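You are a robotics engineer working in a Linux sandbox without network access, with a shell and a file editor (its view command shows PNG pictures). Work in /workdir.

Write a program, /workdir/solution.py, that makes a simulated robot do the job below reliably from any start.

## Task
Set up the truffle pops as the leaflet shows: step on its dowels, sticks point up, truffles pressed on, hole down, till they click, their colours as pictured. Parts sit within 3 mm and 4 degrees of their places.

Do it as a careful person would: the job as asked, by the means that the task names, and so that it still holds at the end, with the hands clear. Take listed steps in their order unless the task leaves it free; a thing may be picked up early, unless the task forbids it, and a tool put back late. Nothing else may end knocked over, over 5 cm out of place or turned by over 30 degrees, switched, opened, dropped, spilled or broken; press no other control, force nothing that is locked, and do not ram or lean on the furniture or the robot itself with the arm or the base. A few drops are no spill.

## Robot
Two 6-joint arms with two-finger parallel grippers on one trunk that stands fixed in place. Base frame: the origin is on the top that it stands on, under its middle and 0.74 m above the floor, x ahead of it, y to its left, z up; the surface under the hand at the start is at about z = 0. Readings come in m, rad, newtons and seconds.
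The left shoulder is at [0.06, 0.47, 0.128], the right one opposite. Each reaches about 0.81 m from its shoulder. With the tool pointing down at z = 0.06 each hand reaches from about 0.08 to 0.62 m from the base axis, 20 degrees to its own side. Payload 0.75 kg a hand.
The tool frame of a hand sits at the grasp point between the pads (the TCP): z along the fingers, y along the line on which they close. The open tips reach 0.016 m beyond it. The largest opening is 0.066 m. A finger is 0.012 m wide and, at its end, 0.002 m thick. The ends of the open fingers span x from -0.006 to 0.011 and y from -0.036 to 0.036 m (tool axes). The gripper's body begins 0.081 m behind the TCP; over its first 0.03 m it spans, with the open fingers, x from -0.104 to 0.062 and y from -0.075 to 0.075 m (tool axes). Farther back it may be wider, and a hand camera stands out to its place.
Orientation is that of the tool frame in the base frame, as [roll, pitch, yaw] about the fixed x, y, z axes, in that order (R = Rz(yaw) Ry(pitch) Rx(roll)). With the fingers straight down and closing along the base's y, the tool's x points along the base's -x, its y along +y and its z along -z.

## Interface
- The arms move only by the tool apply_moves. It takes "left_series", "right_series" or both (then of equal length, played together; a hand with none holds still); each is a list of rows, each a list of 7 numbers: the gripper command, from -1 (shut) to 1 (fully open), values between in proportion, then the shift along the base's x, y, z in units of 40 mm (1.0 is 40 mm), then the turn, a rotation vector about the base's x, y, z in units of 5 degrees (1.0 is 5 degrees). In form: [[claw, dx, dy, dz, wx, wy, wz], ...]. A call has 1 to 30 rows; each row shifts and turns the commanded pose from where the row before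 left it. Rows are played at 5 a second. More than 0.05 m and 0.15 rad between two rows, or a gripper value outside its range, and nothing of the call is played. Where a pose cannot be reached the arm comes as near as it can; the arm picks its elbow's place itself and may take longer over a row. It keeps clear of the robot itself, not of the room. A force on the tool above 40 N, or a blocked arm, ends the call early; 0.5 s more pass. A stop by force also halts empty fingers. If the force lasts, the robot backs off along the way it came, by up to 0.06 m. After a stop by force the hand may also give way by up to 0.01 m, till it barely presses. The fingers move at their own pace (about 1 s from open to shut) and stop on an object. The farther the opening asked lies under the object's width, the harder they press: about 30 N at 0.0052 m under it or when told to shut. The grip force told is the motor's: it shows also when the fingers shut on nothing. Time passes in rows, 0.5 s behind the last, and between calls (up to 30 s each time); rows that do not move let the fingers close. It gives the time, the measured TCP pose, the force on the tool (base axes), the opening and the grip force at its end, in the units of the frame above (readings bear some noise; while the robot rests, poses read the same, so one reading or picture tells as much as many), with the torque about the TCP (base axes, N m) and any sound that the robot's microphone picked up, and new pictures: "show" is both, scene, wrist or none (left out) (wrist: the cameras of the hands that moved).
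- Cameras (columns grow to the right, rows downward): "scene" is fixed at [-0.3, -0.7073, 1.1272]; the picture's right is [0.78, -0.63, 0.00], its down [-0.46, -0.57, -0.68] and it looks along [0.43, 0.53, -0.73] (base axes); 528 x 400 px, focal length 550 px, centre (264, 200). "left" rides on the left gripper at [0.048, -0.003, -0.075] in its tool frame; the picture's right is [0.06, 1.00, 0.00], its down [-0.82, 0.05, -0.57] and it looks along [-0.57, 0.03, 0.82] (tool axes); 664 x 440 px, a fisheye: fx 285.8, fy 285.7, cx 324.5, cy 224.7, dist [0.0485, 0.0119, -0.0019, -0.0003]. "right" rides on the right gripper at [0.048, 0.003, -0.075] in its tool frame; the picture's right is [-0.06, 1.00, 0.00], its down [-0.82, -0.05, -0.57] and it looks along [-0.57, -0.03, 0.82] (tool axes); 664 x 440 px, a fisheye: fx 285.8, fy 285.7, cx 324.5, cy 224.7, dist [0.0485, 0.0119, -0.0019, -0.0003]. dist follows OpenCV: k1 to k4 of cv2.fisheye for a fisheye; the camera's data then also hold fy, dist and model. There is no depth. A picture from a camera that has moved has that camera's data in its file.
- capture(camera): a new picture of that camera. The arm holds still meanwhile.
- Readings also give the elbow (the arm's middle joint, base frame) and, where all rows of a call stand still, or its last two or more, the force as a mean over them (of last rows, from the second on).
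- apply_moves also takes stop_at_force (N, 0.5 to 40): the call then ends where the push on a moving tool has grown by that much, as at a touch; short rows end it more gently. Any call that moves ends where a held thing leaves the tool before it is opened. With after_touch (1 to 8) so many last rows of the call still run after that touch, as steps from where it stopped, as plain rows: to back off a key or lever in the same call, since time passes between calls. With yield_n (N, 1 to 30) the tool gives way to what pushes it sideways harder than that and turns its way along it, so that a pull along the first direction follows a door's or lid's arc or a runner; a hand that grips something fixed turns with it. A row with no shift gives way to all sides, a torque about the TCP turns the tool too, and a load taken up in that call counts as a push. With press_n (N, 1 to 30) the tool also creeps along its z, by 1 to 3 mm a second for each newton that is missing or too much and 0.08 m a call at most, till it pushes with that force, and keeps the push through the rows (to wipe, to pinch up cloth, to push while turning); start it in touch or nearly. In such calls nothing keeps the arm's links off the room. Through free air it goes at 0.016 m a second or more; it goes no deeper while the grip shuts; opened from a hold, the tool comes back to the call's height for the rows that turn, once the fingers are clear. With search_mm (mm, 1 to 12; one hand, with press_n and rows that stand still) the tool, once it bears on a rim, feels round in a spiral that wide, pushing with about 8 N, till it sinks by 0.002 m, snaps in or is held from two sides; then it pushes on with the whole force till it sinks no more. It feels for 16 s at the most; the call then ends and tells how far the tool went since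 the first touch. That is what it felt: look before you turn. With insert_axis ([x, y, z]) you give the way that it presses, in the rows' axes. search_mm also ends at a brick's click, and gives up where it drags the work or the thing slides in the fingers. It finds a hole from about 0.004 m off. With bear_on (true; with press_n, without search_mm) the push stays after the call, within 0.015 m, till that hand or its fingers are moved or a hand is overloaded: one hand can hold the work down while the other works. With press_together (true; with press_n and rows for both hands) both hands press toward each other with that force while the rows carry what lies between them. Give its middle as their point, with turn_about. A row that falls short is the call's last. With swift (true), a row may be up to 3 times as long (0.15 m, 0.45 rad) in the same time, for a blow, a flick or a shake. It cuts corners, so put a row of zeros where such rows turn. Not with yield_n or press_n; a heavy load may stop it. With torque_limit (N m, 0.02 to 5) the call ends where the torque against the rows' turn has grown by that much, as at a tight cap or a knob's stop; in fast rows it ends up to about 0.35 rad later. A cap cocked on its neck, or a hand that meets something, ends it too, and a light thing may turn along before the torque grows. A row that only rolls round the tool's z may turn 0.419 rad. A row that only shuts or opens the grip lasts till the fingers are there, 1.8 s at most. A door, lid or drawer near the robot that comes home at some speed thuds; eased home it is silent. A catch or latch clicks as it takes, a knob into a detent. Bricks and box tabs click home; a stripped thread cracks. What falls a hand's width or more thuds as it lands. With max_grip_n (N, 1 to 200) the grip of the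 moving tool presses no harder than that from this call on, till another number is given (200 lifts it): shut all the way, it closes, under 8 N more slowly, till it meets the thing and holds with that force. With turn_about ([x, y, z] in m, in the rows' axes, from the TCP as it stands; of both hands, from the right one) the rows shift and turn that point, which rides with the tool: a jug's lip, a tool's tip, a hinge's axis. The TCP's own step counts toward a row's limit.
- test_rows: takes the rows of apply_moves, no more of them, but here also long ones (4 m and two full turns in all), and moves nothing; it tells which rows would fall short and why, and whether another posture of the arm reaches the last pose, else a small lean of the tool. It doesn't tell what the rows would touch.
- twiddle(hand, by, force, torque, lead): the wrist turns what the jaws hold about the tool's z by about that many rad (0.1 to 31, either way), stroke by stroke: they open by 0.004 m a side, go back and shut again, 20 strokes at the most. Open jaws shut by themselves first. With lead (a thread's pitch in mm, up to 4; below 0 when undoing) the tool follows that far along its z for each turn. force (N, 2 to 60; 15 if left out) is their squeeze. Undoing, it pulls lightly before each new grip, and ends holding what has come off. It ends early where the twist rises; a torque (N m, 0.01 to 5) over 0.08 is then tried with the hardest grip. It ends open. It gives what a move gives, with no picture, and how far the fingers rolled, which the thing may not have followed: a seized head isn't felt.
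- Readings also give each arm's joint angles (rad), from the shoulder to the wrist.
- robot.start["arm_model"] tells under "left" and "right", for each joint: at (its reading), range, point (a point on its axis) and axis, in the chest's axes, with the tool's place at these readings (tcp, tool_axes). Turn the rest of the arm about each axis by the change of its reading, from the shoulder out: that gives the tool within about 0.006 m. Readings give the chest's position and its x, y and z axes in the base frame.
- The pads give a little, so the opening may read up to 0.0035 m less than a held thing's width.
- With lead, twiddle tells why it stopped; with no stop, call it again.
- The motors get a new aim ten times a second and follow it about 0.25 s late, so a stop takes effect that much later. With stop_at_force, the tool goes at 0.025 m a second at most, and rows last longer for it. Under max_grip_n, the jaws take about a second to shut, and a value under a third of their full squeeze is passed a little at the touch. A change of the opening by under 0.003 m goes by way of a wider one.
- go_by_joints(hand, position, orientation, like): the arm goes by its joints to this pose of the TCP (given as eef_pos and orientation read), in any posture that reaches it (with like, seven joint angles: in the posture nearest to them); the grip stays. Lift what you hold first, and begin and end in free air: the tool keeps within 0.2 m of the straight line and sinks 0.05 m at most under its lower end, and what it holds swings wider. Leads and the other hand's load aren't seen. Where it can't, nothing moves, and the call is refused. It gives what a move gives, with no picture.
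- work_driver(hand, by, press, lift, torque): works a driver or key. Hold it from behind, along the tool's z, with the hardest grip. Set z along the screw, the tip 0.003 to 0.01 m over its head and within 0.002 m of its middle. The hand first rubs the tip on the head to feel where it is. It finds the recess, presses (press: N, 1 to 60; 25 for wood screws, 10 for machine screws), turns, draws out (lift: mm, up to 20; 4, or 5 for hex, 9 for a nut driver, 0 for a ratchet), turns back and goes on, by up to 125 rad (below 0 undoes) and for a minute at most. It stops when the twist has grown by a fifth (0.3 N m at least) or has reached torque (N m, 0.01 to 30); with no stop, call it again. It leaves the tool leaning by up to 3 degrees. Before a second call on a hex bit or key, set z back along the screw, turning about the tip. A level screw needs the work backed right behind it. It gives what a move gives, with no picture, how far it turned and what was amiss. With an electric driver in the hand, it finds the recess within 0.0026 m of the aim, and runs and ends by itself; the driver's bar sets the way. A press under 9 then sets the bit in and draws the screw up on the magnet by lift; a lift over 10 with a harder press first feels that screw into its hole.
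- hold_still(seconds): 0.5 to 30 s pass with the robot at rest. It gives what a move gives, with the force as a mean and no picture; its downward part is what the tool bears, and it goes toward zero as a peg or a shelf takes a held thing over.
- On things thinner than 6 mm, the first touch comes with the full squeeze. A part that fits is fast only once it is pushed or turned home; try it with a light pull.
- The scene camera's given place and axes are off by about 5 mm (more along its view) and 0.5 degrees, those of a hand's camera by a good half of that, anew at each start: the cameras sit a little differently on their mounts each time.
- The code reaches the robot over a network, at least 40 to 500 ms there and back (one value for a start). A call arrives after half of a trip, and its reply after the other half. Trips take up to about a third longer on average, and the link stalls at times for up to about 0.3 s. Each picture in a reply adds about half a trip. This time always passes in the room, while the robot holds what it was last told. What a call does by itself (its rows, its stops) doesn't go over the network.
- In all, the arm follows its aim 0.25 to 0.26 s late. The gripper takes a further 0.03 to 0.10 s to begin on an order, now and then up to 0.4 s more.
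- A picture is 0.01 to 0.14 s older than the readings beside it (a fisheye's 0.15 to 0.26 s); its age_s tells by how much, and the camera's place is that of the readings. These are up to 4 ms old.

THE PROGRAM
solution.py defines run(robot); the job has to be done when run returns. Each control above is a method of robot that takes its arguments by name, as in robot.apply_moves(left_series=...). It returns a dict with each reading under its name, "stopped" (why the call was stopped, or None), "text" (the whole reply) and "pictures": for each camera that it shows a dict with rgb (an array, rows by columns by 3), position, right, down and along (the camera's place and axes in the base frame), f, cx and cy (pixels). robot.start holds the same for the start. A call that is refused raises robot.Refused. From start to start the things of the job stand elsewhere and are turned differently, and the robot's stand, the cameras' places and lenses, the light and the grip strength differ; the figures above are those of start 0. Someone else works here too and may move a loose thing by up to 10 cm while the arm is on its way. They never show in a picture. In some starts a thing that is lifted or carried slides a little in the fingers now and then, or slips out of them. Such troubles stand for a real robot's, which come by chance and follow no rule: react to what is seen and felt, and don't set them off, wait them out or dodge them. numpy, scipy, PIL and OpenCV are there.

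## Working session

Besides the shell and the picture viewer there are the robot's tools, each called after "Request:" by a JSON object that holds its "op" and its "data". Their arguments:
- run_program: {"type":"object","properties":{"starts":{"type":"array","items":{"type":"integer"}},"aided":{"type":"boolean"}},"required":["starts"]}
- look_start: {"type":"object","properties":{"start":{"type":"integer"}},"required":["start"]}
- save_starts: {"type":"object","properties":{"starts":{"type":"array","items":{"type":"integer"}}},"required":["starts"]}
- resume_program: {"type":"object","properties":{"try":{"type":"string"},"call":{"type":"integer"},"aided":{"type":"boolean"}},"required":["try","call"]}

Start 0 reads:
t: 0.0
left_eef_pos: [0.3557, 0.2919, 0.2857]
left_orientation: [3.131, -0.017, 3.14]
left_contact_force: [0.0, -0.1, 0.3]
left_ft_torque: [0.02, 0.01, 0.03]
left_opening: 0.0661
left_grasp_force: 0.1
left_joint angles: [0.541, -0.016, 0.0, 1.396, 0.0, 1.782, 0.539]
left_elbow: [0.1071, 0.442, 0.429]
right_eef_pos: [0.3466, -0.0571, 0.2309]
right_orientation: [-3.123, -0.014, -3.131]
right_contact_force: [1.3, 2.3, 1.7]
right_ft_torque: [-0.01, 0.04, 0.03]
right_opening: 0.0661
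right_grasp_force: 0.0
right_joint angles: [0.963, 0.614, 0.0, 0.646, 0.002, 1.906, 0.953]
right_elbow: [0.187, -0.288, 0.339]
chest position: [-0.0, 0.0002, 0.1278]
chest axes: [[1.0, 0.0004, 0.0], [-0.0004, 1.0, 0.0], [0.0, 0.0, 1.0]]
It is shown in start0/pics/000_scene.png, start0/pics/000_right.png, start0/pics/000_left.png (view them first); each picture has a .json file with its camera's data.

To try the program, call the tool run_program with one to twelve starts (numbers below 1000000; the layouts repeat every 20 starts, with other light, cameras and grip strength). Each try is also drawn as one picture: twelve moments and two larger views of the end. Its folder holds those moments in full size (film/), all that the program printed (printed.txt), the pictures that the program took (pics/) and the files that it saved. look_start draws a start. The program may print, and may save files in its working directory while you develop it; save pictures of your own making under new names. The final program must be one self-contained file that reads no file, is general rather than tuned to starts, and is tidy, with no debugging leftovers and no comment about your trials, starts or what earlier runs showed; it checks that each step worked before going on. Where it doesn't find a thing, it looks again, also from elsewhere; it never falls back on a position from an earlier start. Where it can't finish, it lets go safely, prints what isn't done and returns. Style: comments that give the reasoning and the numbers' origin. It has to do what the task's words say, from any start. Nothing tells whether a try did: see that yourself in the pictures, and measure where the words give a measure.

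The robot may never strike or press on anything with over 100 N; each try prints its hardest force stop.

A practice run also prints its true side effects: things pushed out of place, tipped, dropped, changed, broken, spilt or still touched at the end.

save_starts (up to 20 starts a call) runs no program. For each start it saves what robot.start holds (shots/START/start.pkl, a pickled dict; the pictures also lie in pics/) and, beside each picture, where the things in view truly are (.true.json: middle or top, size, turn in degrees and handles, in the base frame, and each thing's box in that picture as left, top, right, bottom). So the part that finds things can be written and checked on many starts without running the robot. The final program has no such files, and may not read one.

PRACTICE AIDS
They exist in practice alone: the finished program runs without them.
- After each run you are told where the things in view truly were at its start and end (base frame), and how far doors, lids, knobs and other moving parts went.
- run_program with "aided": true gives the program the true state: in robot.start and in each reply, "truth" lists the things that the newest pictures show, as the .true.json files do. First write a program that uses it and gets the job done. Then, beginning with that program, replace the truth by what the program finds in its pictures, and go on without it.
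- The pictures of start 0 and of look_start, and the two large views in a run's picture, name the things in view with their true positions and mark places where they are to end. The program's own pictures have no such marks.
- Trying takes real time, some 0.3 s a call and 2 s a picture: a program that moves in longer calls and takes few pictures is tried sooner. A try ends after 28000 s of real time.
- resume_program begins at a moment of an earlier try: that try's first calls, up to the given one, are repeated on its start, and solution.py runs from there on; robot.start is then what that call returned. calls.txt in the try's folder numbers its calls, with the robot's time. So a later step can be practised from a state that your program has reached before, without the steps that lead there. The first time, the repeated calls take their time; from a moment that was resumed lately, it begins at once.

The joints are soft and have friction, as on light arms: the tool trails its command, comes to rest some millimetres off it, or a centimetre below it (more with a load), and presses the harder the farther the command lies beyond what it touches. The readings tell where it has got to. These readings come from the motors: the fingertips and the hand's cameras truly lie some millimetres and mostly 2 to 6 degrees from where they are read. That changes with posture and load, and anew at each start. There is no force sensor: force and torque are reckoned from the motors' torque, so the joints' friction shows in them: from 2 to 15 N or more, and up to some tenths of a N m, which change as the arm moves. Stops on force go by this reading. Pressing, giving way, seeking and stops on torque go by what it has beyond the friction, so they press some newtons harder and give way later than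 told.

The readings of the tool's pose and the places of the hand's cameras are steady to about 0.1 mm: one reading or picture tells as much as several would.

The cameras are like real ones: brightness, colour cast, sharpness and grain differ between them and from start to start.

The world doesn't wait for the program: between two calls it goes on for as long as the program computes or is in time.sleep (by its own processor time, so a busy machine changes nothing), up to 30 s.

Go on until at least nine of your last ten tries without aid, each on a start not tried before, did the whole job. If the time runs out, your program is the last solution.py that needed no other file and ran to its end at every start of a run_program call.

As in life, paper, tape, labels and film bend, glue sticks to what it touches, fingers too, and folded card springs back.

```bash
cd /workdir && ls -laR . | head -50 && cat start0/pics/*.json; nproc; python3 -c "import cv2,sys,scipy;print(cv2.__version__,sys.version,scipy.__version__)"
```

```text
.:
total 16
drwxr-xr-x  4 agent agent 4096 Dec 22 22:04 .
drwxr-xr-x 22 root  root  4096 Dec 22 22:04 ..
drwxr-xr-x  2 agent agent 4096 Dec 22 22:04 pics
drwxr-xr-x  3 agent agent 4096 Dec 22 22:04 start0

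./pics:
total 8
drwxr-xr-x 2 agent agent 4096 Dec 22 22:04 .
drwxr-xr-x 4 agent agent 4096 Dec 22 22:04 ..

./start0:
total 12
drwxr-xr-x 3 agent agent 4096 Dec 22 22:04 .
drwxr-xr-x 4 agent agent 4096 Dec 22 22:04 ..
drwxr-xr-x 2 agent agent 4096 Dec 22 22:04 pics

./start0/pics:
total 1060
drwxr-xr-x 2 agent agent   4096 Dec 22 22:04 .
drwxr-xr-x 3 agent agent   4096 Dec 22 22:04 ..
-rw-r--r-- 1 agent agent    271 Jan  1  1970 000_left.json
-rw-r--r-- 1 agent agent 326065 Jan  1  1970 000_left.png
-rw-r--r-- 1 agent agent    276 Jan  1  1970 000_right.json
-rw-r--r-- 1 agent agent 444859 Jan  1  1970 000_right.png
-rw-r--r-- 1 agent agent    196 Jan  1  1970 000_scene.json
-rw-r--r-- 1 agent agent 288127 Jan  1  1970 000_scene.png
{"position": [0.3101, 0.2889, 0.362], "right": [-0.059, 0.9982, 0.012], "down": [0.8268, 0.0421, 0.5609], "along": [0.5594, 0.043, -0.8278], "f": 285.8, "cx": 324.5, "cy": 224.7, "fy": 285.7, "dist": [0.0485, 0.0119, -0.0019, -0.0003], "model": "fisheye", "age_s": 0.195}{"position": [0.2997, -0.0536, 0.3071], "right": [0.0484, 0.9986, -0.019], "down": [0.8251, -0.0293, 0.5642], "along": [0.5629, -0.043, -0.8254], "f": 285.8, "cx": 324.5, "cy": 224.7, "fy": 285.7, "dist": [0.0485, 0.0119, -0.0019, -0.0003], "model": "fisheye", "age_s": 0.235}{"position": [-0.3, -0.7073, 1.1272], "right": [0.778, -0.6282, 0.0], "down": [-0.4616, -0.5717, -0.6783], "along": [0.4261, 0.5278, -0.7348], "f": 549.5, "cx": 264.0, "cy": 200.0, "age_s": 0.041}2
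4.12.0 3.13.15 (main, Aug  5 2026, 12:25:43) [GCC 15.3.0] 1.16.1
```

View /workdir/start0/pics/000_scene.png

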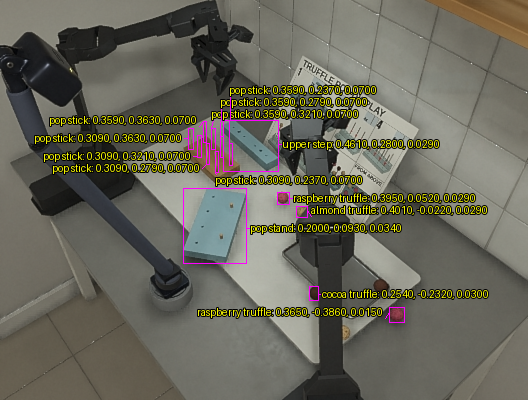

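View /workdir/start0/pics/000_right.png

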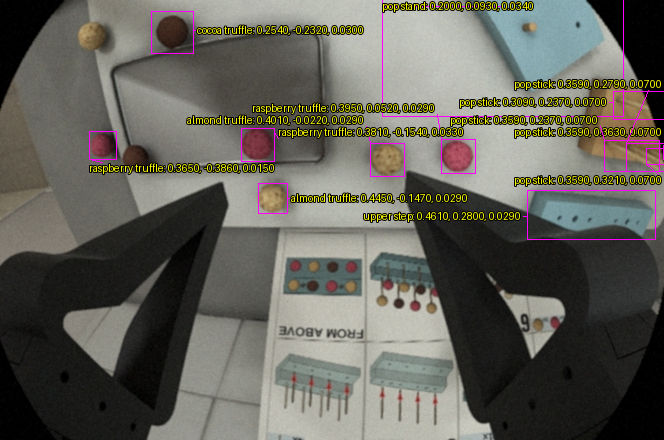

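View /workdir/start0/pics/000_left.png

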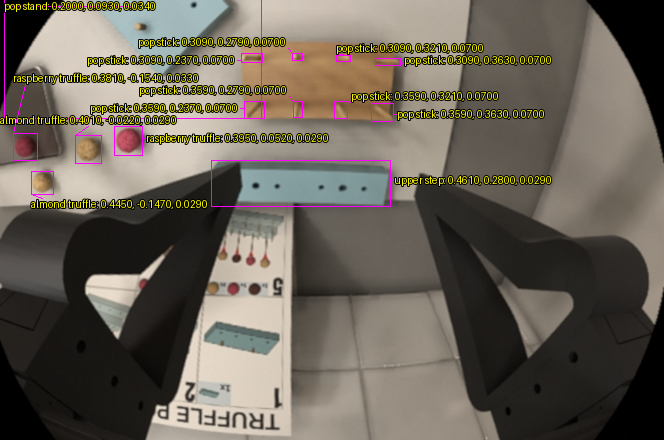

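Request:
{"op": "save_starts", "data": {"starts": [0,1,2,3,4,5,6,7,8,9,10,11,12,13,14,15,16,17,18,19]}}

```text
shots/0: start.pkl, pics/000_scene.true.json, pics/000_right.true.json, pics/000_left.true.json
shots/1: start.pkl, pics/000_scene.true.json, pics/000_right.true.json, pics/000_left.true.json
shots/2: start.pkl, pics/000_scene.true.json, pics/000_right.true.json, pics/000_left.true.json
shots/3: start.pkl, pics/000_scene.true.json, pics/000_right.true.json, pics/000_left.true.json
shots/4: start.pkl, pics/000_scene.true.json, pics/000_right.true.json, pics/000_left.true.json
shots/5: start.pkl, pics/000_scene.true.json, pics/000_right.true.json, pics/000_left.true.json
shots/6: start.pkl, pics/000_scene.true.json, pics/000_right.true.json, pics/000_left.true.json
shots/7: start.pkl, pics/000_scene.true.json, pics/000_right.true.json, pics/000_left.true.json
shots/8: start.pkl, pics/000_scene.true.json, pics/000_right.true.json, pics/000_left.true.json
shots/9: start.pkl, pics/000_scene.true.json, pics/000_right.true.json, pics/000_left.true.json
shots/10: start.pkl, pics/000_scene.true.json, pics/000_right.true.json, pics/000_left.true.json
shots/11: start.pkl, pics/000_scene.true.json, pics/000_right.true.json, pics/000_left.true.json
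shots/12: start.pkl, pics/000_scene.true.json, pics/000_right.true.json, pics/000_left.true.json
shots/13: start.pkl, pics/000_scene.true.json, pics/000_right.true.json, pics/000_left.true.json
shots/14: start.pkl, pics/000_scene.true.json, pics/000_right.true.json, pics/000_left.true.json
shots/15: start.pkl, pics/000_scene.true.json, pics/000_right.true.json, pics/000_left.true.json
shots/16: start.pkl, pics/000_scene.true.json, pics/000_right.true.json, pics/000_left.true.json
shots/17: start.pkl, pics/000_scene.true.json, pics/000_right.true.json, pics/000_left.true.json
shots/18: start.pkl, pics/000_scene.true.json, pics/000_right.true.json, pics/000_left.true.json
shots/19: start.pkl, pics/000_scene.true.json, pics/000_right.true.json, pics/000_left.true.json
```

```bash
cd /workdir && ls -la shots/0 shots/0/pics; cat shots/0/pics/000_scene.true.json; echo; cat shots/0/pics/000_right.true.json; echo; python3 -c "
import pickle
d=pickle.load(open('shots/0/start.pkl','rb'))
for k,v in d.items():
    if k=='pictures':
        for c,p in v.items(): print(c,{a:(b if a!='rgb' else b.shape) for a,b in p.items()})
    else: print(k,v)
"
```

```text
shots/0:
total 2348
drwxr-xr-x  3 agent agent    4096 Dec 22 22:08 .
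drwxr-xr-x 22 agent agent    4096 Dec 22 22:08 ..
drwxr-xr-x  2 agent agent    4096 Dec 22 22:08 pics
-rw-r--r--  1 agent agent 2391433 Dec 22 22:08 start.pkl

shots/0/pics:
total 1044
drwxr-xr-x 2 agent agent   4096 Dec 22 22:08 .
drwxr-xr-x 3 agent agent   4096 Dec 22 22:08 ..
-rw-r--r-- 1 agent agent    271 Jan  1  1970 000_left.json
-rw-r--r-- 1 agent agent 309241 Jan  1  1970 000_left.png
-rw-r--r-- 1 agent agent   2686 Jan  1  1970 000_left.true.json
-rw-r--r-- 1 agent agent    276 Jan  1  1970 000_right.json
-rw-r--r-- 1 agent agent 445339 Jan  1  1970 000_right.png
-rw-r--r-- 1 agent agent   2668 Jan  1  1970 000_right.true.json
-rw-r--r-- 1 agent agent    196 Jan  1  1970 000_scene.json
-rw-r--r-- 1 agent agent 275464 Jan  1  1970 000_scene.png
-rw-r--r-- 1 agent agent   2700 Jan  1  1970 000_scene.true.json
{"time_s": 0.0, "things": [{"name": "pop stand", "centre": [0.2, 0.093, 0.034], "size": [0.22, 0.11, 0.04], "yaw": -141.0, "tilt": 0, "foot_top_z": [0.014, 0.054], "box": [183, 188, 246, 263]}, {"name": "upper step", "centre": [0.461, 0.28, 0.029], "size": [0.22, 0.044, 0.03], "yaw": 89.0, "tilt": 0, "foot_top_z": [0.014, 0.044], "box": [223, 120, 278, 171]}, {"name": "pop stick", "centre": [0.309, 0.363, 0.07], "size": [0.005, 0.005, 0.1], "yaw": -90.0, "tilt": 0, "foot_top_z": [0.02, 0.12], "box": [188, 128, 193, 149]}, {"name": "pop stick", "centre": [0.309, 0.321, 0.07], "size": [0.005, 0.005, 0.1], "yaw": -90.0, "tilt": 0, "foot_top_z": [0.02, 0.12], "box": [197, 135, 201, 157]}, {"name": "pop stick", "centre": [0.309, 0.279, 0.07], "size": [0.005, 0.005, 0.1], "yaw": -90.0, "tilt": 0, "foot_top_z": [0.02, 0.12], "box": [206, 143, 209, 164]}, {"name": "pop stick", "centre": [0.309, 0.237, 0.07], "size": [0.005, 0.005, 0.1], "yaw": -90.0, "tilt": 0, "foot_top_z":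 [0.02, 0.12], "box": [215, 151, 218, 172]}, {"name": "pop stick", "centre": [0.359, 0.363, 0.07], "size": [0.005, 0.005, 0.1], "yaw": -90.0, "tilt": 0, "foot_top_z": [0.02, 0.12], "box": [203, 121, 206, 142]}, {"name": "pop stick", "centre": [0.359, 0.321, 0.07], "size": [0.005, 0.005, 0.1], "yaw": -90.0, "tilt": 0, "foot_top_z": [0.02, 0.12], "box": [211, 128, 215, 149]}, {"name": "pop stick", "centre": [0.359, 0.279, 0.07], "size": [0.005, 0.005, 0.1], "yaw": -90.0, "tilt": 0, "foot_top_z": [0.02, 0.12], "box": [220, 136, 223, 157]}, {"name": "pop stick", "centre": [0.359, 0.237, 0.07], "size": [0.005, 0.005, 0.1], "yaw": -90.0, "tilt": 0, "foot_top_z": [0.02, 0.12], "box": [229, 143, 232, 165]}, {"name": "raspberry truffle", "centre": [0.365, -0.386, 0.015], "size": [0.033, 0.031, 0.031], "yaw": -128.0, "tilt": 0, "foot_top_z": [0.0, 0.031], "box": [389, 307, 404, 322]}, {"name": "cocoa truffle", "centre": [0.254, -0.232, 0.03], "size": [0.033, 0.031, 0.031], "yaw": -154.0, "tilt": 9, "foot_top_z": [0.012, 0.049], "box": [309, 286, 318, 300]}, {"name": "almond truffle", "centre": [0.401, -0.022, 0.029], "size": [0.033, 0.031, 0.031], "yaw": 13.0, "tilt": 0, "foot_top_z": [0.014, 0.045], "box": [296, 206, 307, 217]}, {"name": "raspberry truffle", "centre": [0.395, 0.052, 0.029], "size": [0.033, 0.031, 0.031], "yaw": -178.0, "tilt": 0, "foot_top_z": [0.014, 0.045], "box": [277, 192, 289, 204]}, {"name": "almond truffle", "centre": [0.445, -0.147, 0.029], "size": [0.033, 0.031, 0.031], "yaw": -86.0, "tilt": 0, "foot_top_z": [0.014, 0.045]}, {"name": "raspberry truffle", "centre": [0.381, -0.154, 0.033], "size": [0.033, 0.031, 0.031], "yaw": 136.0, "tilt": 0, "foot_top_z": [0.018, 0.049]}]}
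{"time_s": 0.0, "things": [{"name": "pop stand", "centre": [0.2, 0.093, 0.034], "size": [0.22, 0.11, 0.04], "yaw": -141.0, "tilt": 0, "foot_top_z": [0.014, 0.054], "box": [382, -122, 623, 116]}, {"name": "upper step", "centre": [0.461, 0.28, 0.029], "size": [0.22, 0.044, 0.03], "yaw": 89.0, "tilt": 0, "foot_top_z": [0.014, 0.044], "box": [527, 190, 655, 239]}, {"name": "pop stick", "centre": [0.309, 0.363, 0.07], "size": [0.005, 0.005, 0.1], "yaw": -90.0, "tilt": 0, "foot_top_z": [0.02, 0.12]}, {"name": "pop stick", "centre": [0.309, 0.321, 0.07], "size": [0.005, 0.005, 0.1], "yaw": -90.0, "tilt": 0, "foot_top_z": [0.02, 0.12]}, {"name": "pop stick", "centre": [0.309, 0.279, 0.07], "size": [0.005, 0.005, 0.1], "yaw": -90.0, "tilt": 0, "foot_top_z": [0.02, 0.12]}, {"name": "pop stick", "centre": [0.309, 0.237, 0.07], "size": [0.005, 0.005, 0.1], "yaw": -90.0, "tilt": 0, "foot_top_z": [0.02, 0.12], "box": [613, 91, 664, 119]}, {"name": "pop stick", "centre": [0.359, 0.363, 0.07], "size": [0.005, 0.005, 0.1], "yaw": -90.0, "tilt": 0, "foot_top_z": [0.02, 0.12], "box": [663, 151, 670, 159]}, {"name": "pop stick", "centre": [0.359, 0.321, 0.07], "size": [0.005, 0.005, 0.1], "yaw": -90.0, "tilt": 0, "foot_top_z": [0.02, 0.12], "box": [646, 148, 671, 164]}, {"name": "pop stick", "centre": [0.359, 0.279, 0.07], "size": [0.005, 0.005, 0.1], "yaw": -90.0, "tilt": 0, "foot_top_z": [0.02, 0.12], "box": [626, 143, 671, 171]}, {"name": "pop stick", "centre": [0.359, 0.237, 0.07], "size": [0.005, 0.005, 0.1], "yaw": -90.0, "tilt": 0, "foot_top_z": [0.02, 0.12], "box": [604, 140, 659, 171]}, {"name": "raspberry truffle", "centre": [0.365, -0.386, 0.015], "size": [0.033, 0.031, 0.031], "yaw": -128.0, "tilt": 0, "foot_top_z": [0.0, 0.031], "box": [89, 131, 116, 159]}, {"name": "cocoa truffle",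 "centre": [0.254, -0.232, 0.03], "size": [0.033, 0.031, 0.031], "yaw": -154.0, "tilt": 9, "foot_top_z": [0.012, 0.049], "box": [151, 11, 193, 53]}, {"name": "almond truffle", "centre": [0.401, -0.022, 0.029], "size": [0.033, 0.031, 0.031], "yaw": 13.0, "tilt": 0, "foot_top_z": [0.014, 0.045], "box": [370, 143, 404, 176]}, {"name": "raspberry truffle", "centre": [0.395, 0.052, 0.029], "size": [0.033, 0.031, 0.031], "yaw": -178.0, "tilt": 0, "foot_top_z": [0.014, 0.045], "box": [441, 139, 475, 173]}, {"name": "almond truffle", "centre": [0.445, -0.147, 0.029], "size": [0.033, 0.031, 0.031], "yaw": -86.0, "tilt": 0, "foot_top_z": [0.014, 0.045], "box": [258, 183, 287, 213]}, {"name": "raspberry truffle", "centre": [0.381, -0.154, 0.033], "size": [0.033, 0.031, 0.031], "yaw": 136.0, "tilt": 0, "foot_top_z": [0.018, 0.049], "box": [241, 128, 274, 161]}]}
stopped None
text t: 0.0
left_eef_pos: [0.3557, 0.2919, 0.2857]
left_orientation: [3.131, -0.017, 3.14]
left_contact_force: [0.0, -0.1, 0.3]
left_ft_torque: [0.02, 0.01, 0.03]
left_opening: 0.0661
left_grasp_force: 0.1
left_joint angles: [0.541, -0.016, 0.0, 1.396, 0.0, 1.782, 0.539]
left_elbow: [0.1071, 0.442, 0.429]
right_eef_pos: [0.3466, -0.0571, 0.2309]
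right_orientation: [-3.123, -0.014, -3.131]
right_contact_force: [1.3, 2.3, 1.7]
right_ft_torque: [-0.01, 0.04, 0.03]
right_opening: 0.0661
right_grasp_force: 0.0
right_joint angles: [0.963, 0.614, 0.0, 0.646, 0.002, 1.906, 0.953]
right_elbow: [0.187, -0.288, 0.339]
chest position: [-0.0, 0.0002, 0.1278]
chest axes: [[1.0, 0.0004, 0.0], [-0.0004, 1.0, 0.0], [0.0, 0.0, 1.0]]
t 0.0
left_eef_pos [0.3557, 0.2919, 0.2857]
left_orientation [3.131, -0.017, 3.14]
left_contact_force [0.0, -0.1, 0.3]
left_ft_torque [0.02, 0.01, 0.03]
left_opening 0.0661
left_grasp_force 0.1
left_joint angles [0.541, -0.016, 0.0, 1.396, 0.0, 1.782, 0.539]
left_elbow [0.1071, 0.442, 0.429]
right_eef_pos [0.3466, -0.0571, 0.2309]
right_orientation [-3.123, -0.014, -3.131]
right_contact_force [1.3, 2.3, 1.7]
right_ft_torque [-0.01, 0.04, 0.03]
right_opening 0.0661
right_grasp_force 0.0
right_joint angles [0.963, 0.614, 0.0, 0.646, 0.002, 1.906, 0.953]
right_elbow [0.187, -0.288, 0.339]
chest position [-0.0, 0.0002, 0.1278]
chest axes [[1.0, 0.0004, 0.0], [-0.0004, 1.0, 0.0], [0.0, 0.0, 1.0]]
scene {'position': array([-0.3   , -0.7073,  1.1272]), 'right': array([ 0.778 , -0.6282,  0.    ]), 'down': array([-0.4616, -0.5717, -0.6783]), 'along': array([ 0.4261,  0.5278, -0.7348]), 'f': 549.5, 'cx': 264.0, 'cy': 200.0, 'age_s': 0.041, 'rgb': (400, 528, 3)}
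right {'position': array([ 0.2997, -0.0536,  0.3071]), 'right': array([ 0.0484,  0.9986, -0.019 ]), 'down': array([ 0.8251, -0.0293,  0.5642]), 'along': array([ 0.5629, -0.043 , -0.8254]), 'f': 285.8, 'cx': 324.5, 'cy': 224.7, 'fy': 285.7, 'dist': array([ 0.0485,  0.0119, -0.0019, -0.0003]), 'model': 'fisheye', 'age_s': 0.235, 'rgb': (440, 664, 3)}
left {'position': array([0.3101, 0.2889, 0.362 ]), 'right': array([-0.059 ,  0.9982,  0.012 ]), 'down': array([0.8268, 0.0421, 0.5609]), 'along': array([ 0.5594,  0.043 , -0.8278]), 'f': 285.8, 'cx': 324.5, 'cy': 224.7, 'fy': 285.7, 'dist': array([ 0.0485,  0.0119, -0.0019, -0.0003]), 'model': 'fisheye', 'age_s': 0.195, 'rgb': (440, 664, 3)}
arm_model {'left': {'at': [0.54192, -0.01588, 0.0, 1.39714, 0.0007, 1.78181, 0.53966], 'range': [[-3.05433, 3.05433], [-1.81514, 1.22173], [0.0, 0.0], [0.03491, 3.10669], [-3.05433, 3.05433], [-1.8326, 2.19911], [-3.05433, 3.05433]], 'point': [[0.06, 0.47, -0.048], [0.06, 0.47, 0.0], [0.06, 0.47, 0.0], [0.1069, 0.4417, 0.3009], [0.2752, 0.3404, 0.3386], [0.3594, 0.2898, 0.3575], [0.3574, 0.2909, 0.2528]], 'axis': [[0.0, 0.0, -1.0], [0.5157, 0.8567, 0.0], [0.0, 0.0, 0.0], [0.5157, 0.8567, 0.0], [-0.8414, 0.5065, -0.1884], [0.5159, 0.8567, -0.0007], [0.0187, -0.0105, 0.9998]], 'slides': [False, False, False, False, False, False, False], 'tcp': [0.3557, 0.2919, 0.1578], 'tool_axes': [[-0.9998, 0.0015, 0.0179], [0.0017, 0.9999, 0.0104], [-0.0179, 0.0105, -0.9998]]}, 'right': {'at': [0.96325, 0.61436, 0.0, 0.64542, 0.00157, 1.90555, 0.95278], 'range': [[-3.05433, 3.05433], [-1.81514, 1.22173], [0.0, 0.0], [0.03491, 3.10669], [-3.05433, 3.05433], [-1.8326, 2.19911], [-3.05433, 3.05433]], 'point': [[0.06, -0.47, -0.048], [0.06, -0.47, 0.0], [0.06, -0.47, 0.0], [0.1865, -0.2881, 0.2108], [0.2952,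 -0.1317, 0.272], [0.3495, -0.0535, 0.3026], [0.348, -0.0555, 0.1979]], 'axis': [[0.0, 0.0, 1.0], [-0.8211, 0.5708, 0.0], [0.0, 0.0, 0.0], [-0.8211, 0.5708, 0.0], [0.5434, 0.7817, 0.306], [-0.8214, 0.5704, 0.0015], [-0.0148, -0.0186, -0.9997]], 'slides': [False, False, False, False, False, False, False], 'tcp': [0.3466, -0.0573, 0.1029], 'tool_axes': [[-0.9998, -0.0101, 0.0142], [-0.0103, 0.9998, -0.0185], [-0.014, -0.0186, -0.9997]]}}
```

```bash
cd /workdir && mkdir -p v && python3 -c "
import pickle,numpy as np,cv2
for g in range(4):
    ims=[]
    for s in range(g*6,min(20,g*6+6)):
        d=pickle.load(open(f'shots/{s}/start.pkl','rb'))
        im=np.array(d['pictures']['scene']['rgb'])[:,:,::-1].copy()
        im=cv2.resize(im,None,fx=1.25,fy=1.25,interpolation=cv2.INTER_CUBIC)
        cv2.putText(im,str(s),(10,30),0,1,(0,255,255),2)
        ims.append(im)
    while len(ims)<6: ims.append(ims[0]*0)
    cv2.imwrite(f'v/scenes{g}.png',np.vstack([np.hstack(ims[:3]),np.hstack(ims[3:])]))
"
```

```text
(no output)
```

View /workdir/v/scenes0.png

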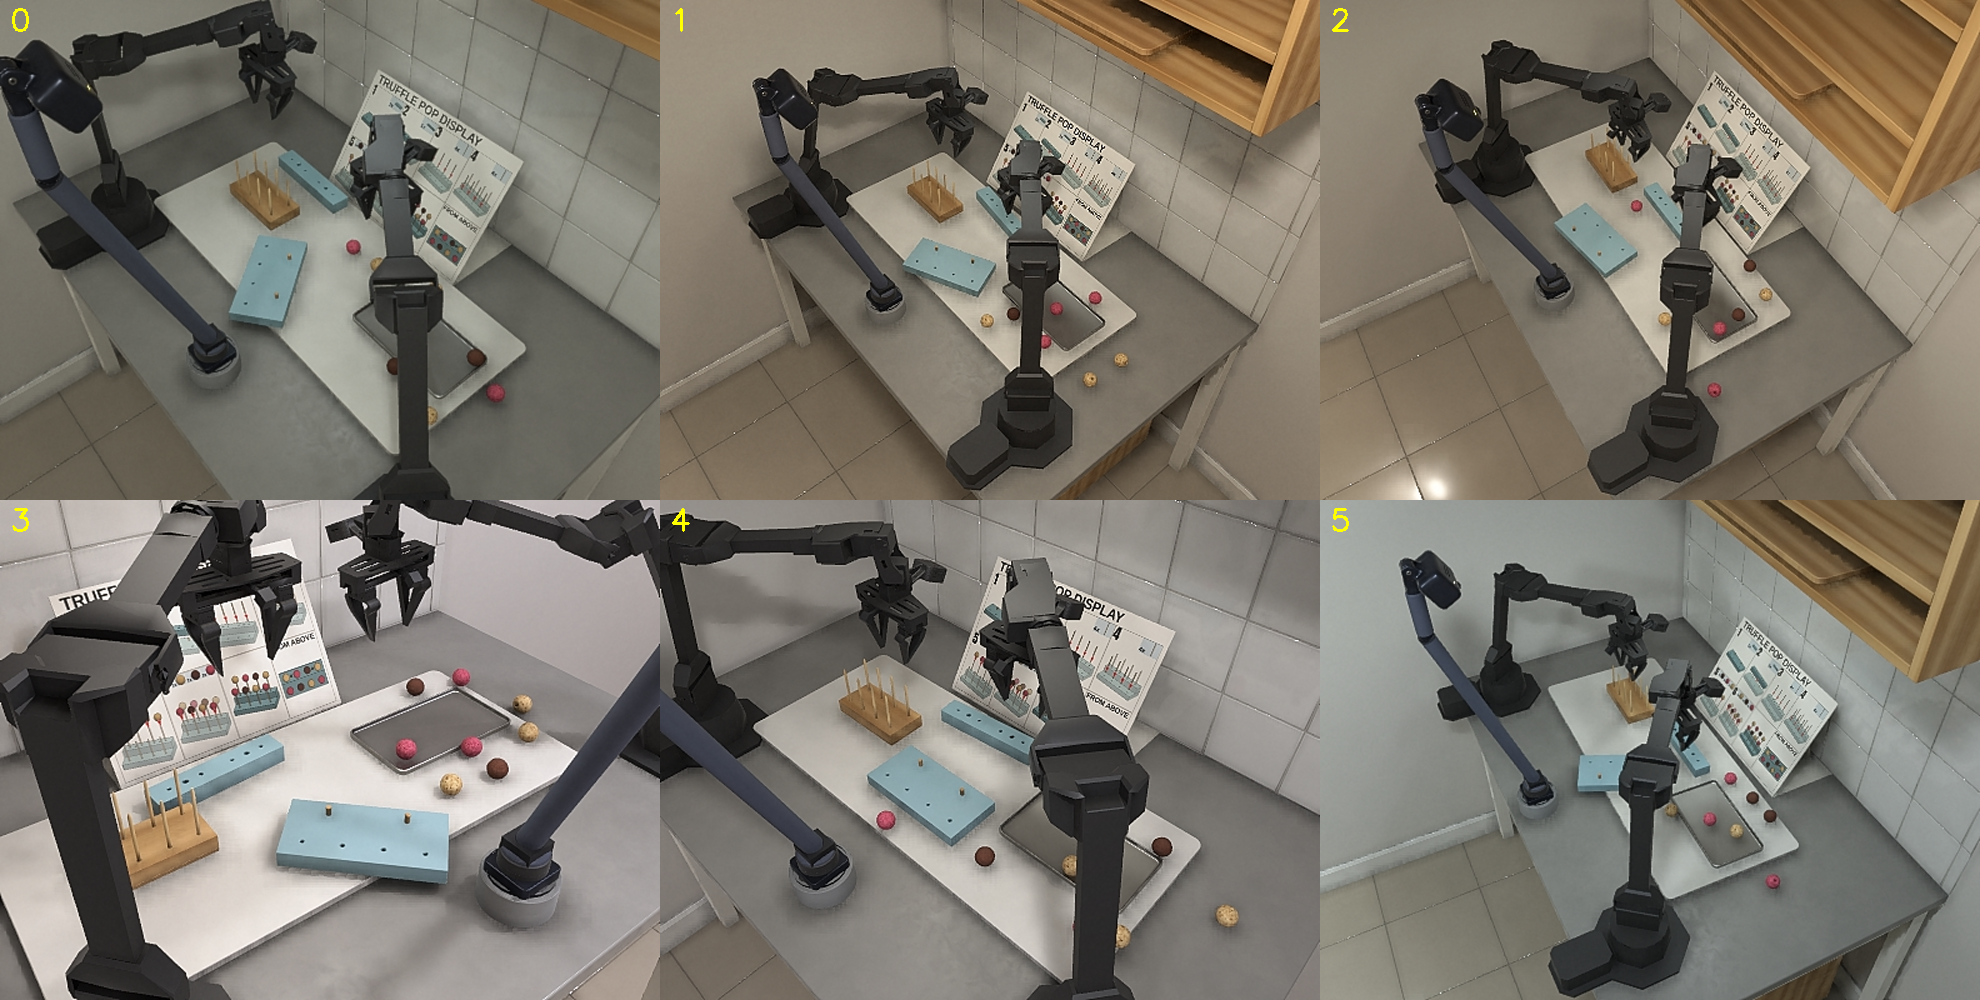

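View /workdir/v/scenes1.png

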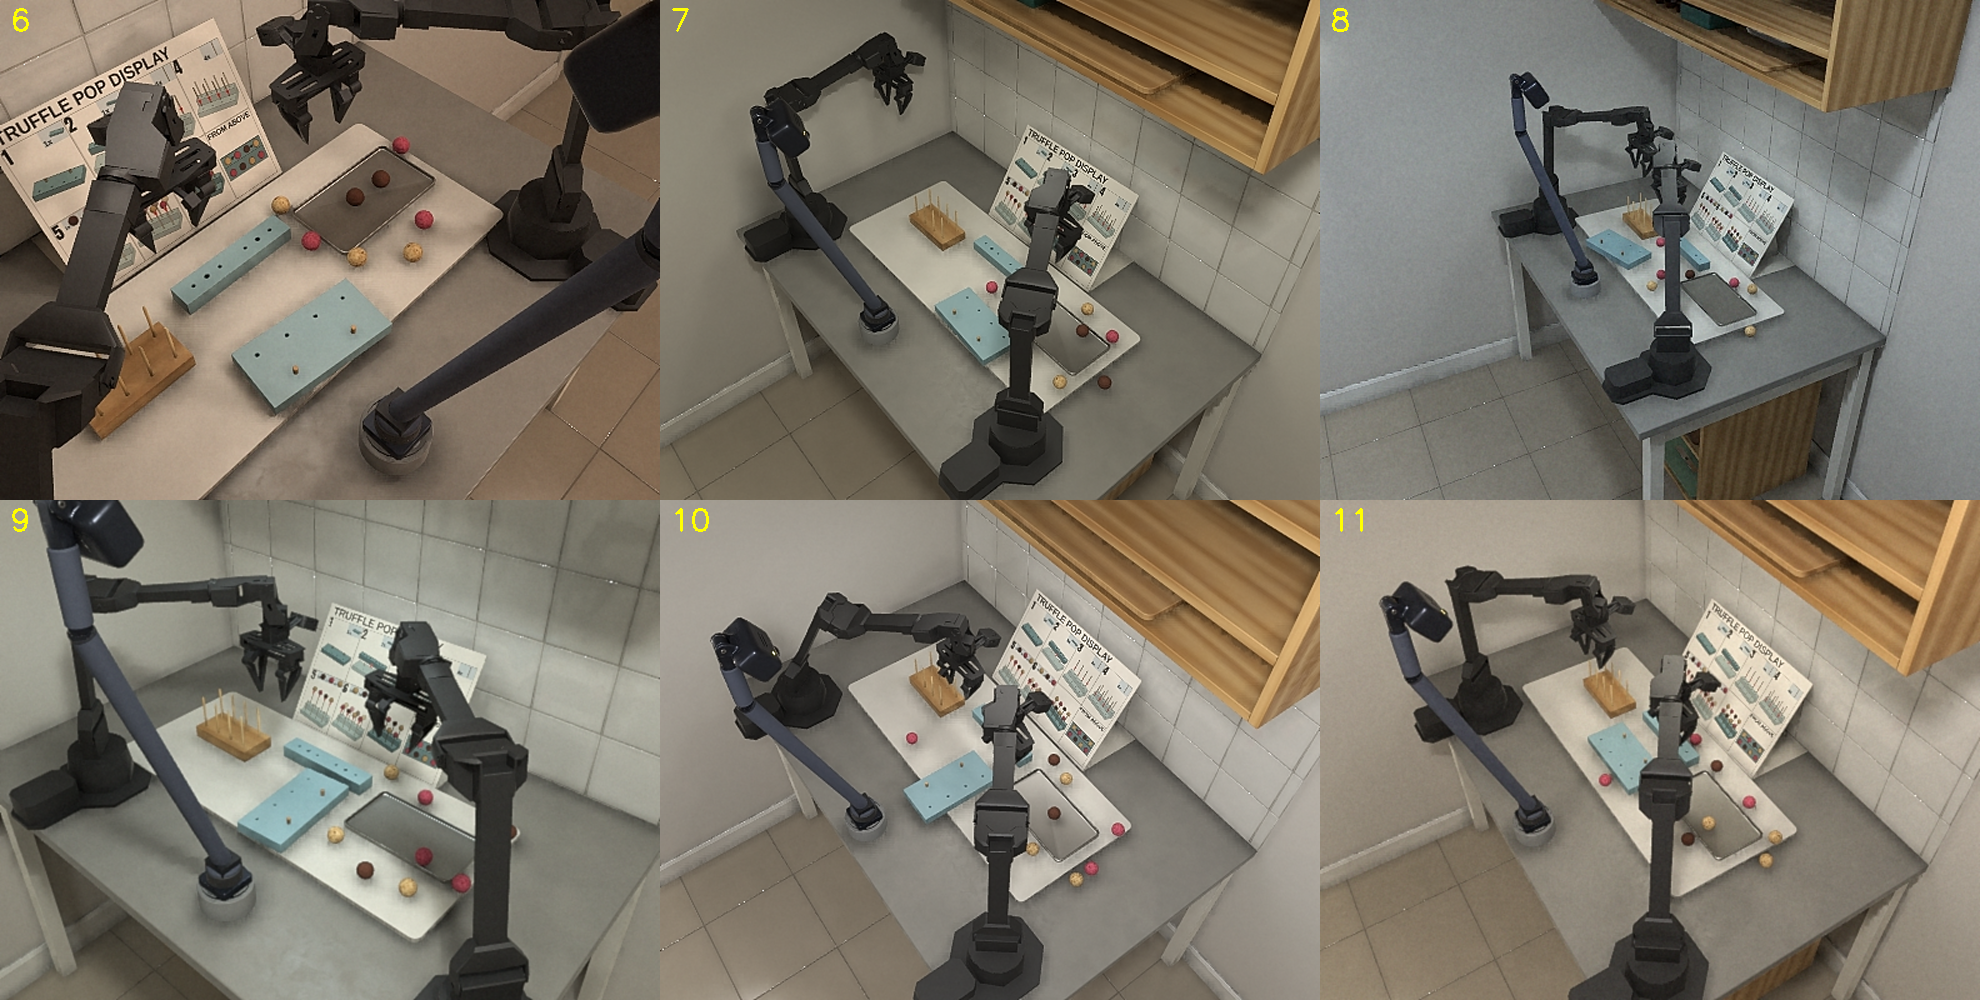

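View /workdir/v/scenes2.png

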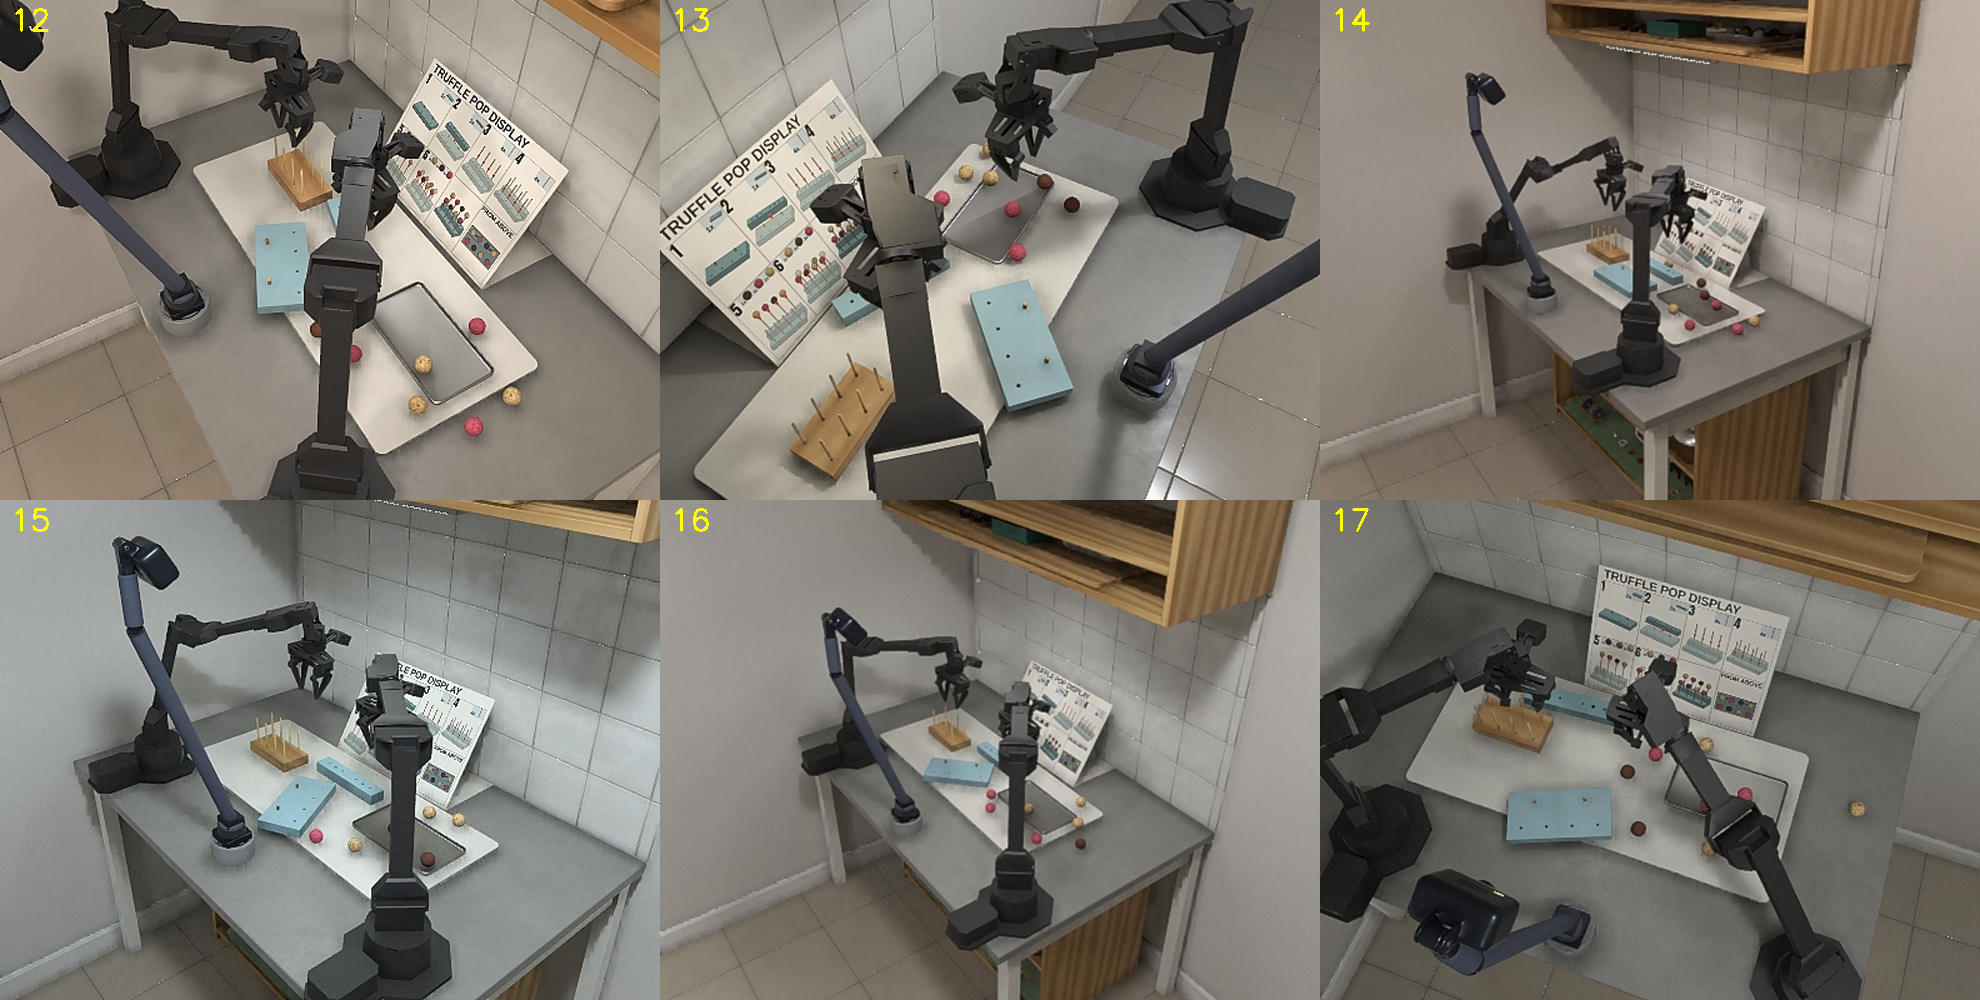

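```bash
cd /workdir && cat > truth.py <<'E'
import json,glob
def things(s):
    out={}
    for f in glob.glob(f'shots/{s}/pics/*.true.json'):
        for t in json.load(open(f))['things']:
            out[(t['name'],tuple(t['centre']))]=t
    return list(out.values())
E
python3 -c "
from truth import *
import numpy as np
for s in range(20):
    T=things(s)
    print('==',s,end=' ')
    for t in T:
        if t['name'] in('pop stand','upper step'): print(t['name'][-5:],t['centre'],t['yaw'],t['tilt'],end=' | ')
    st=[t for t in T if t['name']=='pop stick']
    print('sticks',len(st),np.round(np.mean([t['centre'] for t in st],0),3),set((t['yaw'],t['tilt']) for t in st))
    print('    ',' '.join('%s(%d,%d,%d;%d)'%(t['name'][0],*[1000*c for c in t['centre']],t['tilt']) for t in T if 'truffle' in t['name']), set(t['name'] for t in T)-{'pop stand','upper step','pop stick','raspberry truffle','cocoa truffle','almond truffle'})
"
```

```text
== 0 stand [0.2, 0.093, 0.034] -141.0 0 |  step [0.461, 0.28, 0.029] 89.0 0 | sticks 8 [0.334 0.3   0.07 ] {(-90.0, 0)}
     r(365,-386,15;0) c(254,-232,30;9) a(401,-22,29;0) r(395,52,29;0) a(445,-147,29;0) r(381,-154,33;0) set()
== 1 stand [0.199, -0.004, 0.034] -64.0 0 |  step [0.434, 0.062, 0.029] -99.0 0 | sticks 8 [0.327 0.238 0.07 ] {(-91.0, 0)}
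     r(229,-343,29;0) c(225,-232,29;0) a(244,-483,16;150) r(420,-323,29;0) a(162,-207,29;0) r(317,-289,33;0) set()
== 2 stand [0.165, 0.086, 0.034] 101.0 0 |  step [0.384, 0.057, 0.029] -90.0 0 | sticks 8 [0.329 0.297 0.07 ] {(-90.0, 0)}
     r(318,130,29;0) c(471,-195,29;0) a(196,-219,29;0) r(297,-312,33;0) a(455,-288,29;0) r(201,-434,15;127) set()
== 3 stand [0.175, 0.106, 0.034] -135.0 0 |  step [0.416, 0.197, 0.029] 94.0 0 | sticks 8 [0.328 0.35  0.07 ] {(-91.0, 0)}
     r(240,-163,29;0) c(432,-217,29;0) a(291,-346,15;105) r(408,-309,29;0) a(213,-268,29;0) r(293,-71,33;0) set()
== 4 stand [0.236, 0.004, 0.034] -89.0 0 |  step [0.432, 0.039, 0.029] 96.0 0 | sticks 8 [0.318 0.245 0.07 ] {(-89.0, 0)}
     r(209,-363,29;0) c(417,-369,30;9) a(282,-285,33;0) r(139,10,29;0) a(381,-508,15;83) r(469,-244,29;0) set()
== 5 stand [0.227, -0.013, 0.033] 154.0 1 |  step [0.424, 0.002, 0.029] -91.0 0 | sticks 8 [0.376 0.243 0.07 ] {(-91.0, 0)}
     r(474,-163,29;0) c(495,-316,29;0) a(284,-191,30;6) r(399,-475,16;150) a(218,-142,29;0) r(355,-261,33;0) set()
== 6 stand [0.181, -0.02, 0.034] 83.0 0 |  step [0.382, -0.034, 0.029] -90.0 0 | sticks 8 [0.326 0.206 0.07 ] {(-90.0, 0)}
     r(324,-156,29;0) c(336,-346,33;0) a(186,-258,29;0) r(372,-445,29;0) a(421,-176,29;0) r(219,-328,29;0) set()
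== 7 stand [0.188, -0.163, 0.034] 86.0 0 |  step [0.389, -0.04, 0.029] -90.0 0 | sticks 8 [0.334 0.2   0.07 ] {(-90.0, 0)}
     r(302,-90,29;0) c(381,-354,33;0) a(318,-143,29;0) r(459,-89,29;0) a(445,-309,29;0) r(428,-413,29;0) set()
== 8 stand [0.182, 0.135, 0.034] 107.0 0 |  step [0.389, 0.01, 0.029] -90.0 0 | sticks 8 [0.334 0.25  0.07 ] {(-90.0, 0)}
     r(425,-223,29;0) c(322,-118,30;6) a(182,-117,29;0) r(332,104,29;0) a(341,-438,15;0) r(239,-75,29;0) set()
== 9 stand [0.239, 0.063, 0.034] -175.0 0 |  step [0.389, 0.11, 0.029] -90.0 0 | sticks 8 [0.334 0.35  0.07 ] {(-90.0, 0)}
     r(280,-302,29;0) c(194,-154,29;0) a(210,-236,29;0) r(289,-215,33;0) a(231,-52,29;0) r(438,-116,29;0) set()
== 10 stand [0.228, -0.041, 0.033] -1.0 1 |  step [0.435, 0.018, 0.029] -90.0 0 | sticks 8 [0.381 0.258 0.07 ] {(-90.0, 0)}
     r(229,150,29;0) c(391,-264,33;0) a(325,-431,15;0) r(492,-392,29;0) a(286,-311,29;0) r(373,-431,15;105) set()
== 11 stand [0.299, 0.072, 0.034] -90.0 0 |  step [0.439, 0.072, 0.029] -90.0 0 | sticks 8 [0.384 0.312 0.07 ] {(-90.0, 0)}
     r(485,-222,29;0) c(486,-81,29;0) a(360,-225,33;0) r(493,27,29;0) a(473,-340,29;0) r(214,29,29;0) set()
== 12 stand [0.218, -0.004, 0.034] 65.0 0 |  step [0.377, -0.009, 0.029] -106.0 0 | sticks 8 [0.372 0.207 0.07 ] {(-90.0, 0)}
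     r(471,-329,29;0) c(203,-181,29;0) a(332,-348,33;0) r(232,-261,29;0) a(439,-476,15;0) r(342,-488,15;0) set()
== 13 stand [0.21, 0.04, 0.033] 136.0 2 |  step [0.464, 0.047, 0.029] -115.0 0 | sticks 8 [0.382 0.293 0.07 ] {(-90.0, 0)}
     r(356,-217,33;0) c(259,-289,29;0) a(492,-264,29;0) r(299,-128,29;0) a(437,-272,33;0) r(498,-176,29;0) set()
== 14 stand [0.289, -0.031, 0.034] -89.0 0 |  step [0.429, -0.028, 0.029] -89.0 0 | sticks 8 [0.37 0.21 0.07] {(-89.0, 0)}
     r(413,-359,33;0) c(483,-197,29;0) a(462,-475,15;0) r(273,-407,29;0) a(485,-11,29;0) r(387,-487,15;0) set()
== 15 stand [0.21, 0.027, 0.034] 27.0 0 |  step [0.383, 0.034, 0.029] -91.0 0 | sticks 8 [0.33  0.274 0.07 ] {(-91.0, 0)}
     r(421,-131,29;0) c(318,-202,33;0) a(434,-205,29;0) r(161,-104,29;0) a(207,-187,30;150) r(239,-298,29;0) set()
== 16 stand [0.272, 0.116, 0.034] -47.0 0 |  step [0.424, 0.092, 0.029] -91.0 0 | sticks 8 [0.372 0.332 0.07 ] {(-91.0, 0)}
     r(286,-51,29;0) c(260,-226,29;0) a(491,-252,29;0) r(242,-107,29;0) a(332,-188,33;0) r(266,-308,29;0) set()
== 17 stand [0.216, 0.113, 0.034] -68.0 0 |  step [0.479, 0.195, 0.029] 93.0 0 | sticks 8 [0.384 0.3   0.07 ] {(-90.0, 0)}
     r(344,-178,33;0) c(243,-56,29;0) a(449,-487,16;150) r(422,-32,29;0) a(483,-132,29;0) r(393,-248,33;0) set()
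== 18 stand [0.227, -0.036, 0.034] -62.0 0 |  step [0.492, -0.044, 0.029] 93.0 0 | sticks 8 [0.375 0.21  0.07 ] {(-90.0, 0)}
     r(275,-197,29;0) c(466,-205,30;9) a(492,-442,29;0) r(397,-438,30;12) a(367,-335,33;0) r(226,-280,29;0) set()
== 19 stand [0.212, -0.045, 0.034] -122.0 0 |  step [0.437, -0.042, 0.029] -90.0 0 | sticks 8 [0.381 0.198 0.07 ] {(-90.0, 0)}
     r(281,-356,29;0) c(280,-232,29;0) a(498,-134,29;0) r(360,-418,33;0) a(292,-417,29;0) r(479,-315,29;0) set()
```

```bash
cd /workdir && cat > solution.py <<'E'
import numpy as np, pickle, time, os
from scipy.spatial.transform import Rotation as Rot
def R_of(o): return Rot.from_euler('xyz',o).as_matrix()
DOWN=np.diag([-1.,1,-1])
def run(robot):
    print(os.getcwd(), os.cpu_count())
    st={'r':robot.start}
    cmd={h:[np.array(robot.start[h+'_eef_pos']),R_of(robot.start[h+'_orientation'])] for h in('left','right')}
    log=[]
    def move(h,p,R,g=1,show=None):
        p=np.array(p,float);p0,R0=cmd[h]
        w=Rot.from_matrix(R@R0.T).as_rotvec()
        n=int(max(1,np.ceil(np.linalg.norm(p-p0)/0.03),np.ceil(np.linalg.norm(w)/0.12)))
        rows=[[g,*((p-p0)/n/0.04),*(np.degrees(w)/5/n)]]*n
        kw={h+'_series':rows}
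        if show: kw['show']=show
        t=time.time()
        r=robot.apply_moves(**kw)
        cmd[h]=[p,R]
        print(h,p,'->',r[h+'_eef_pos'],np.degrees(Rot.from_matrix(R_of(r[h+'_orientation'])@R.T).as_rotvec()).round(2),r[h+'_contact_force'],r['stopped'],r['t'],round(time.time()-t,2))
        return r
    def cap(c):
        r=robot.capture(camera=c); log.append(r); return r
    Ry=lambda a:Rot.from_euler('y',a,degrees=True).as_matrix()
    Rz=lambda a:Rot.from_euler('z',a,degrees=True).as_matrix()
    r=move('right',[0.42,-0.06,0.26],Ry(-15)@DOWN); print(r['text']); print(cap('right')['text'])
    move('right',[0.45,-0.05,0.24],Ry(-50)@DOWN); cap('right')
    move('right',[0.45,0.1,0.24],Ry(-50)@DOWN); cap('right')
    move('right',[0.3,-0.3,0.25],DOWN); cap('right')
    move('left',[0.309,0.237,0.15],DOWN); cap('left')
    move('left',[0.45,0.28,0.15],DOWN); cap('left')
    move('left',[0.24,0.093,0.16],DOWN); cap('left')
    move('left',[0.24,0.093,0.09],DOWN,g=-1); r=cap('left')
    cap('scene')
    print(r.get('truth'))
    pickle.dump(log,open('log.pkl','wb'))
E
```

```text
(no output)
```

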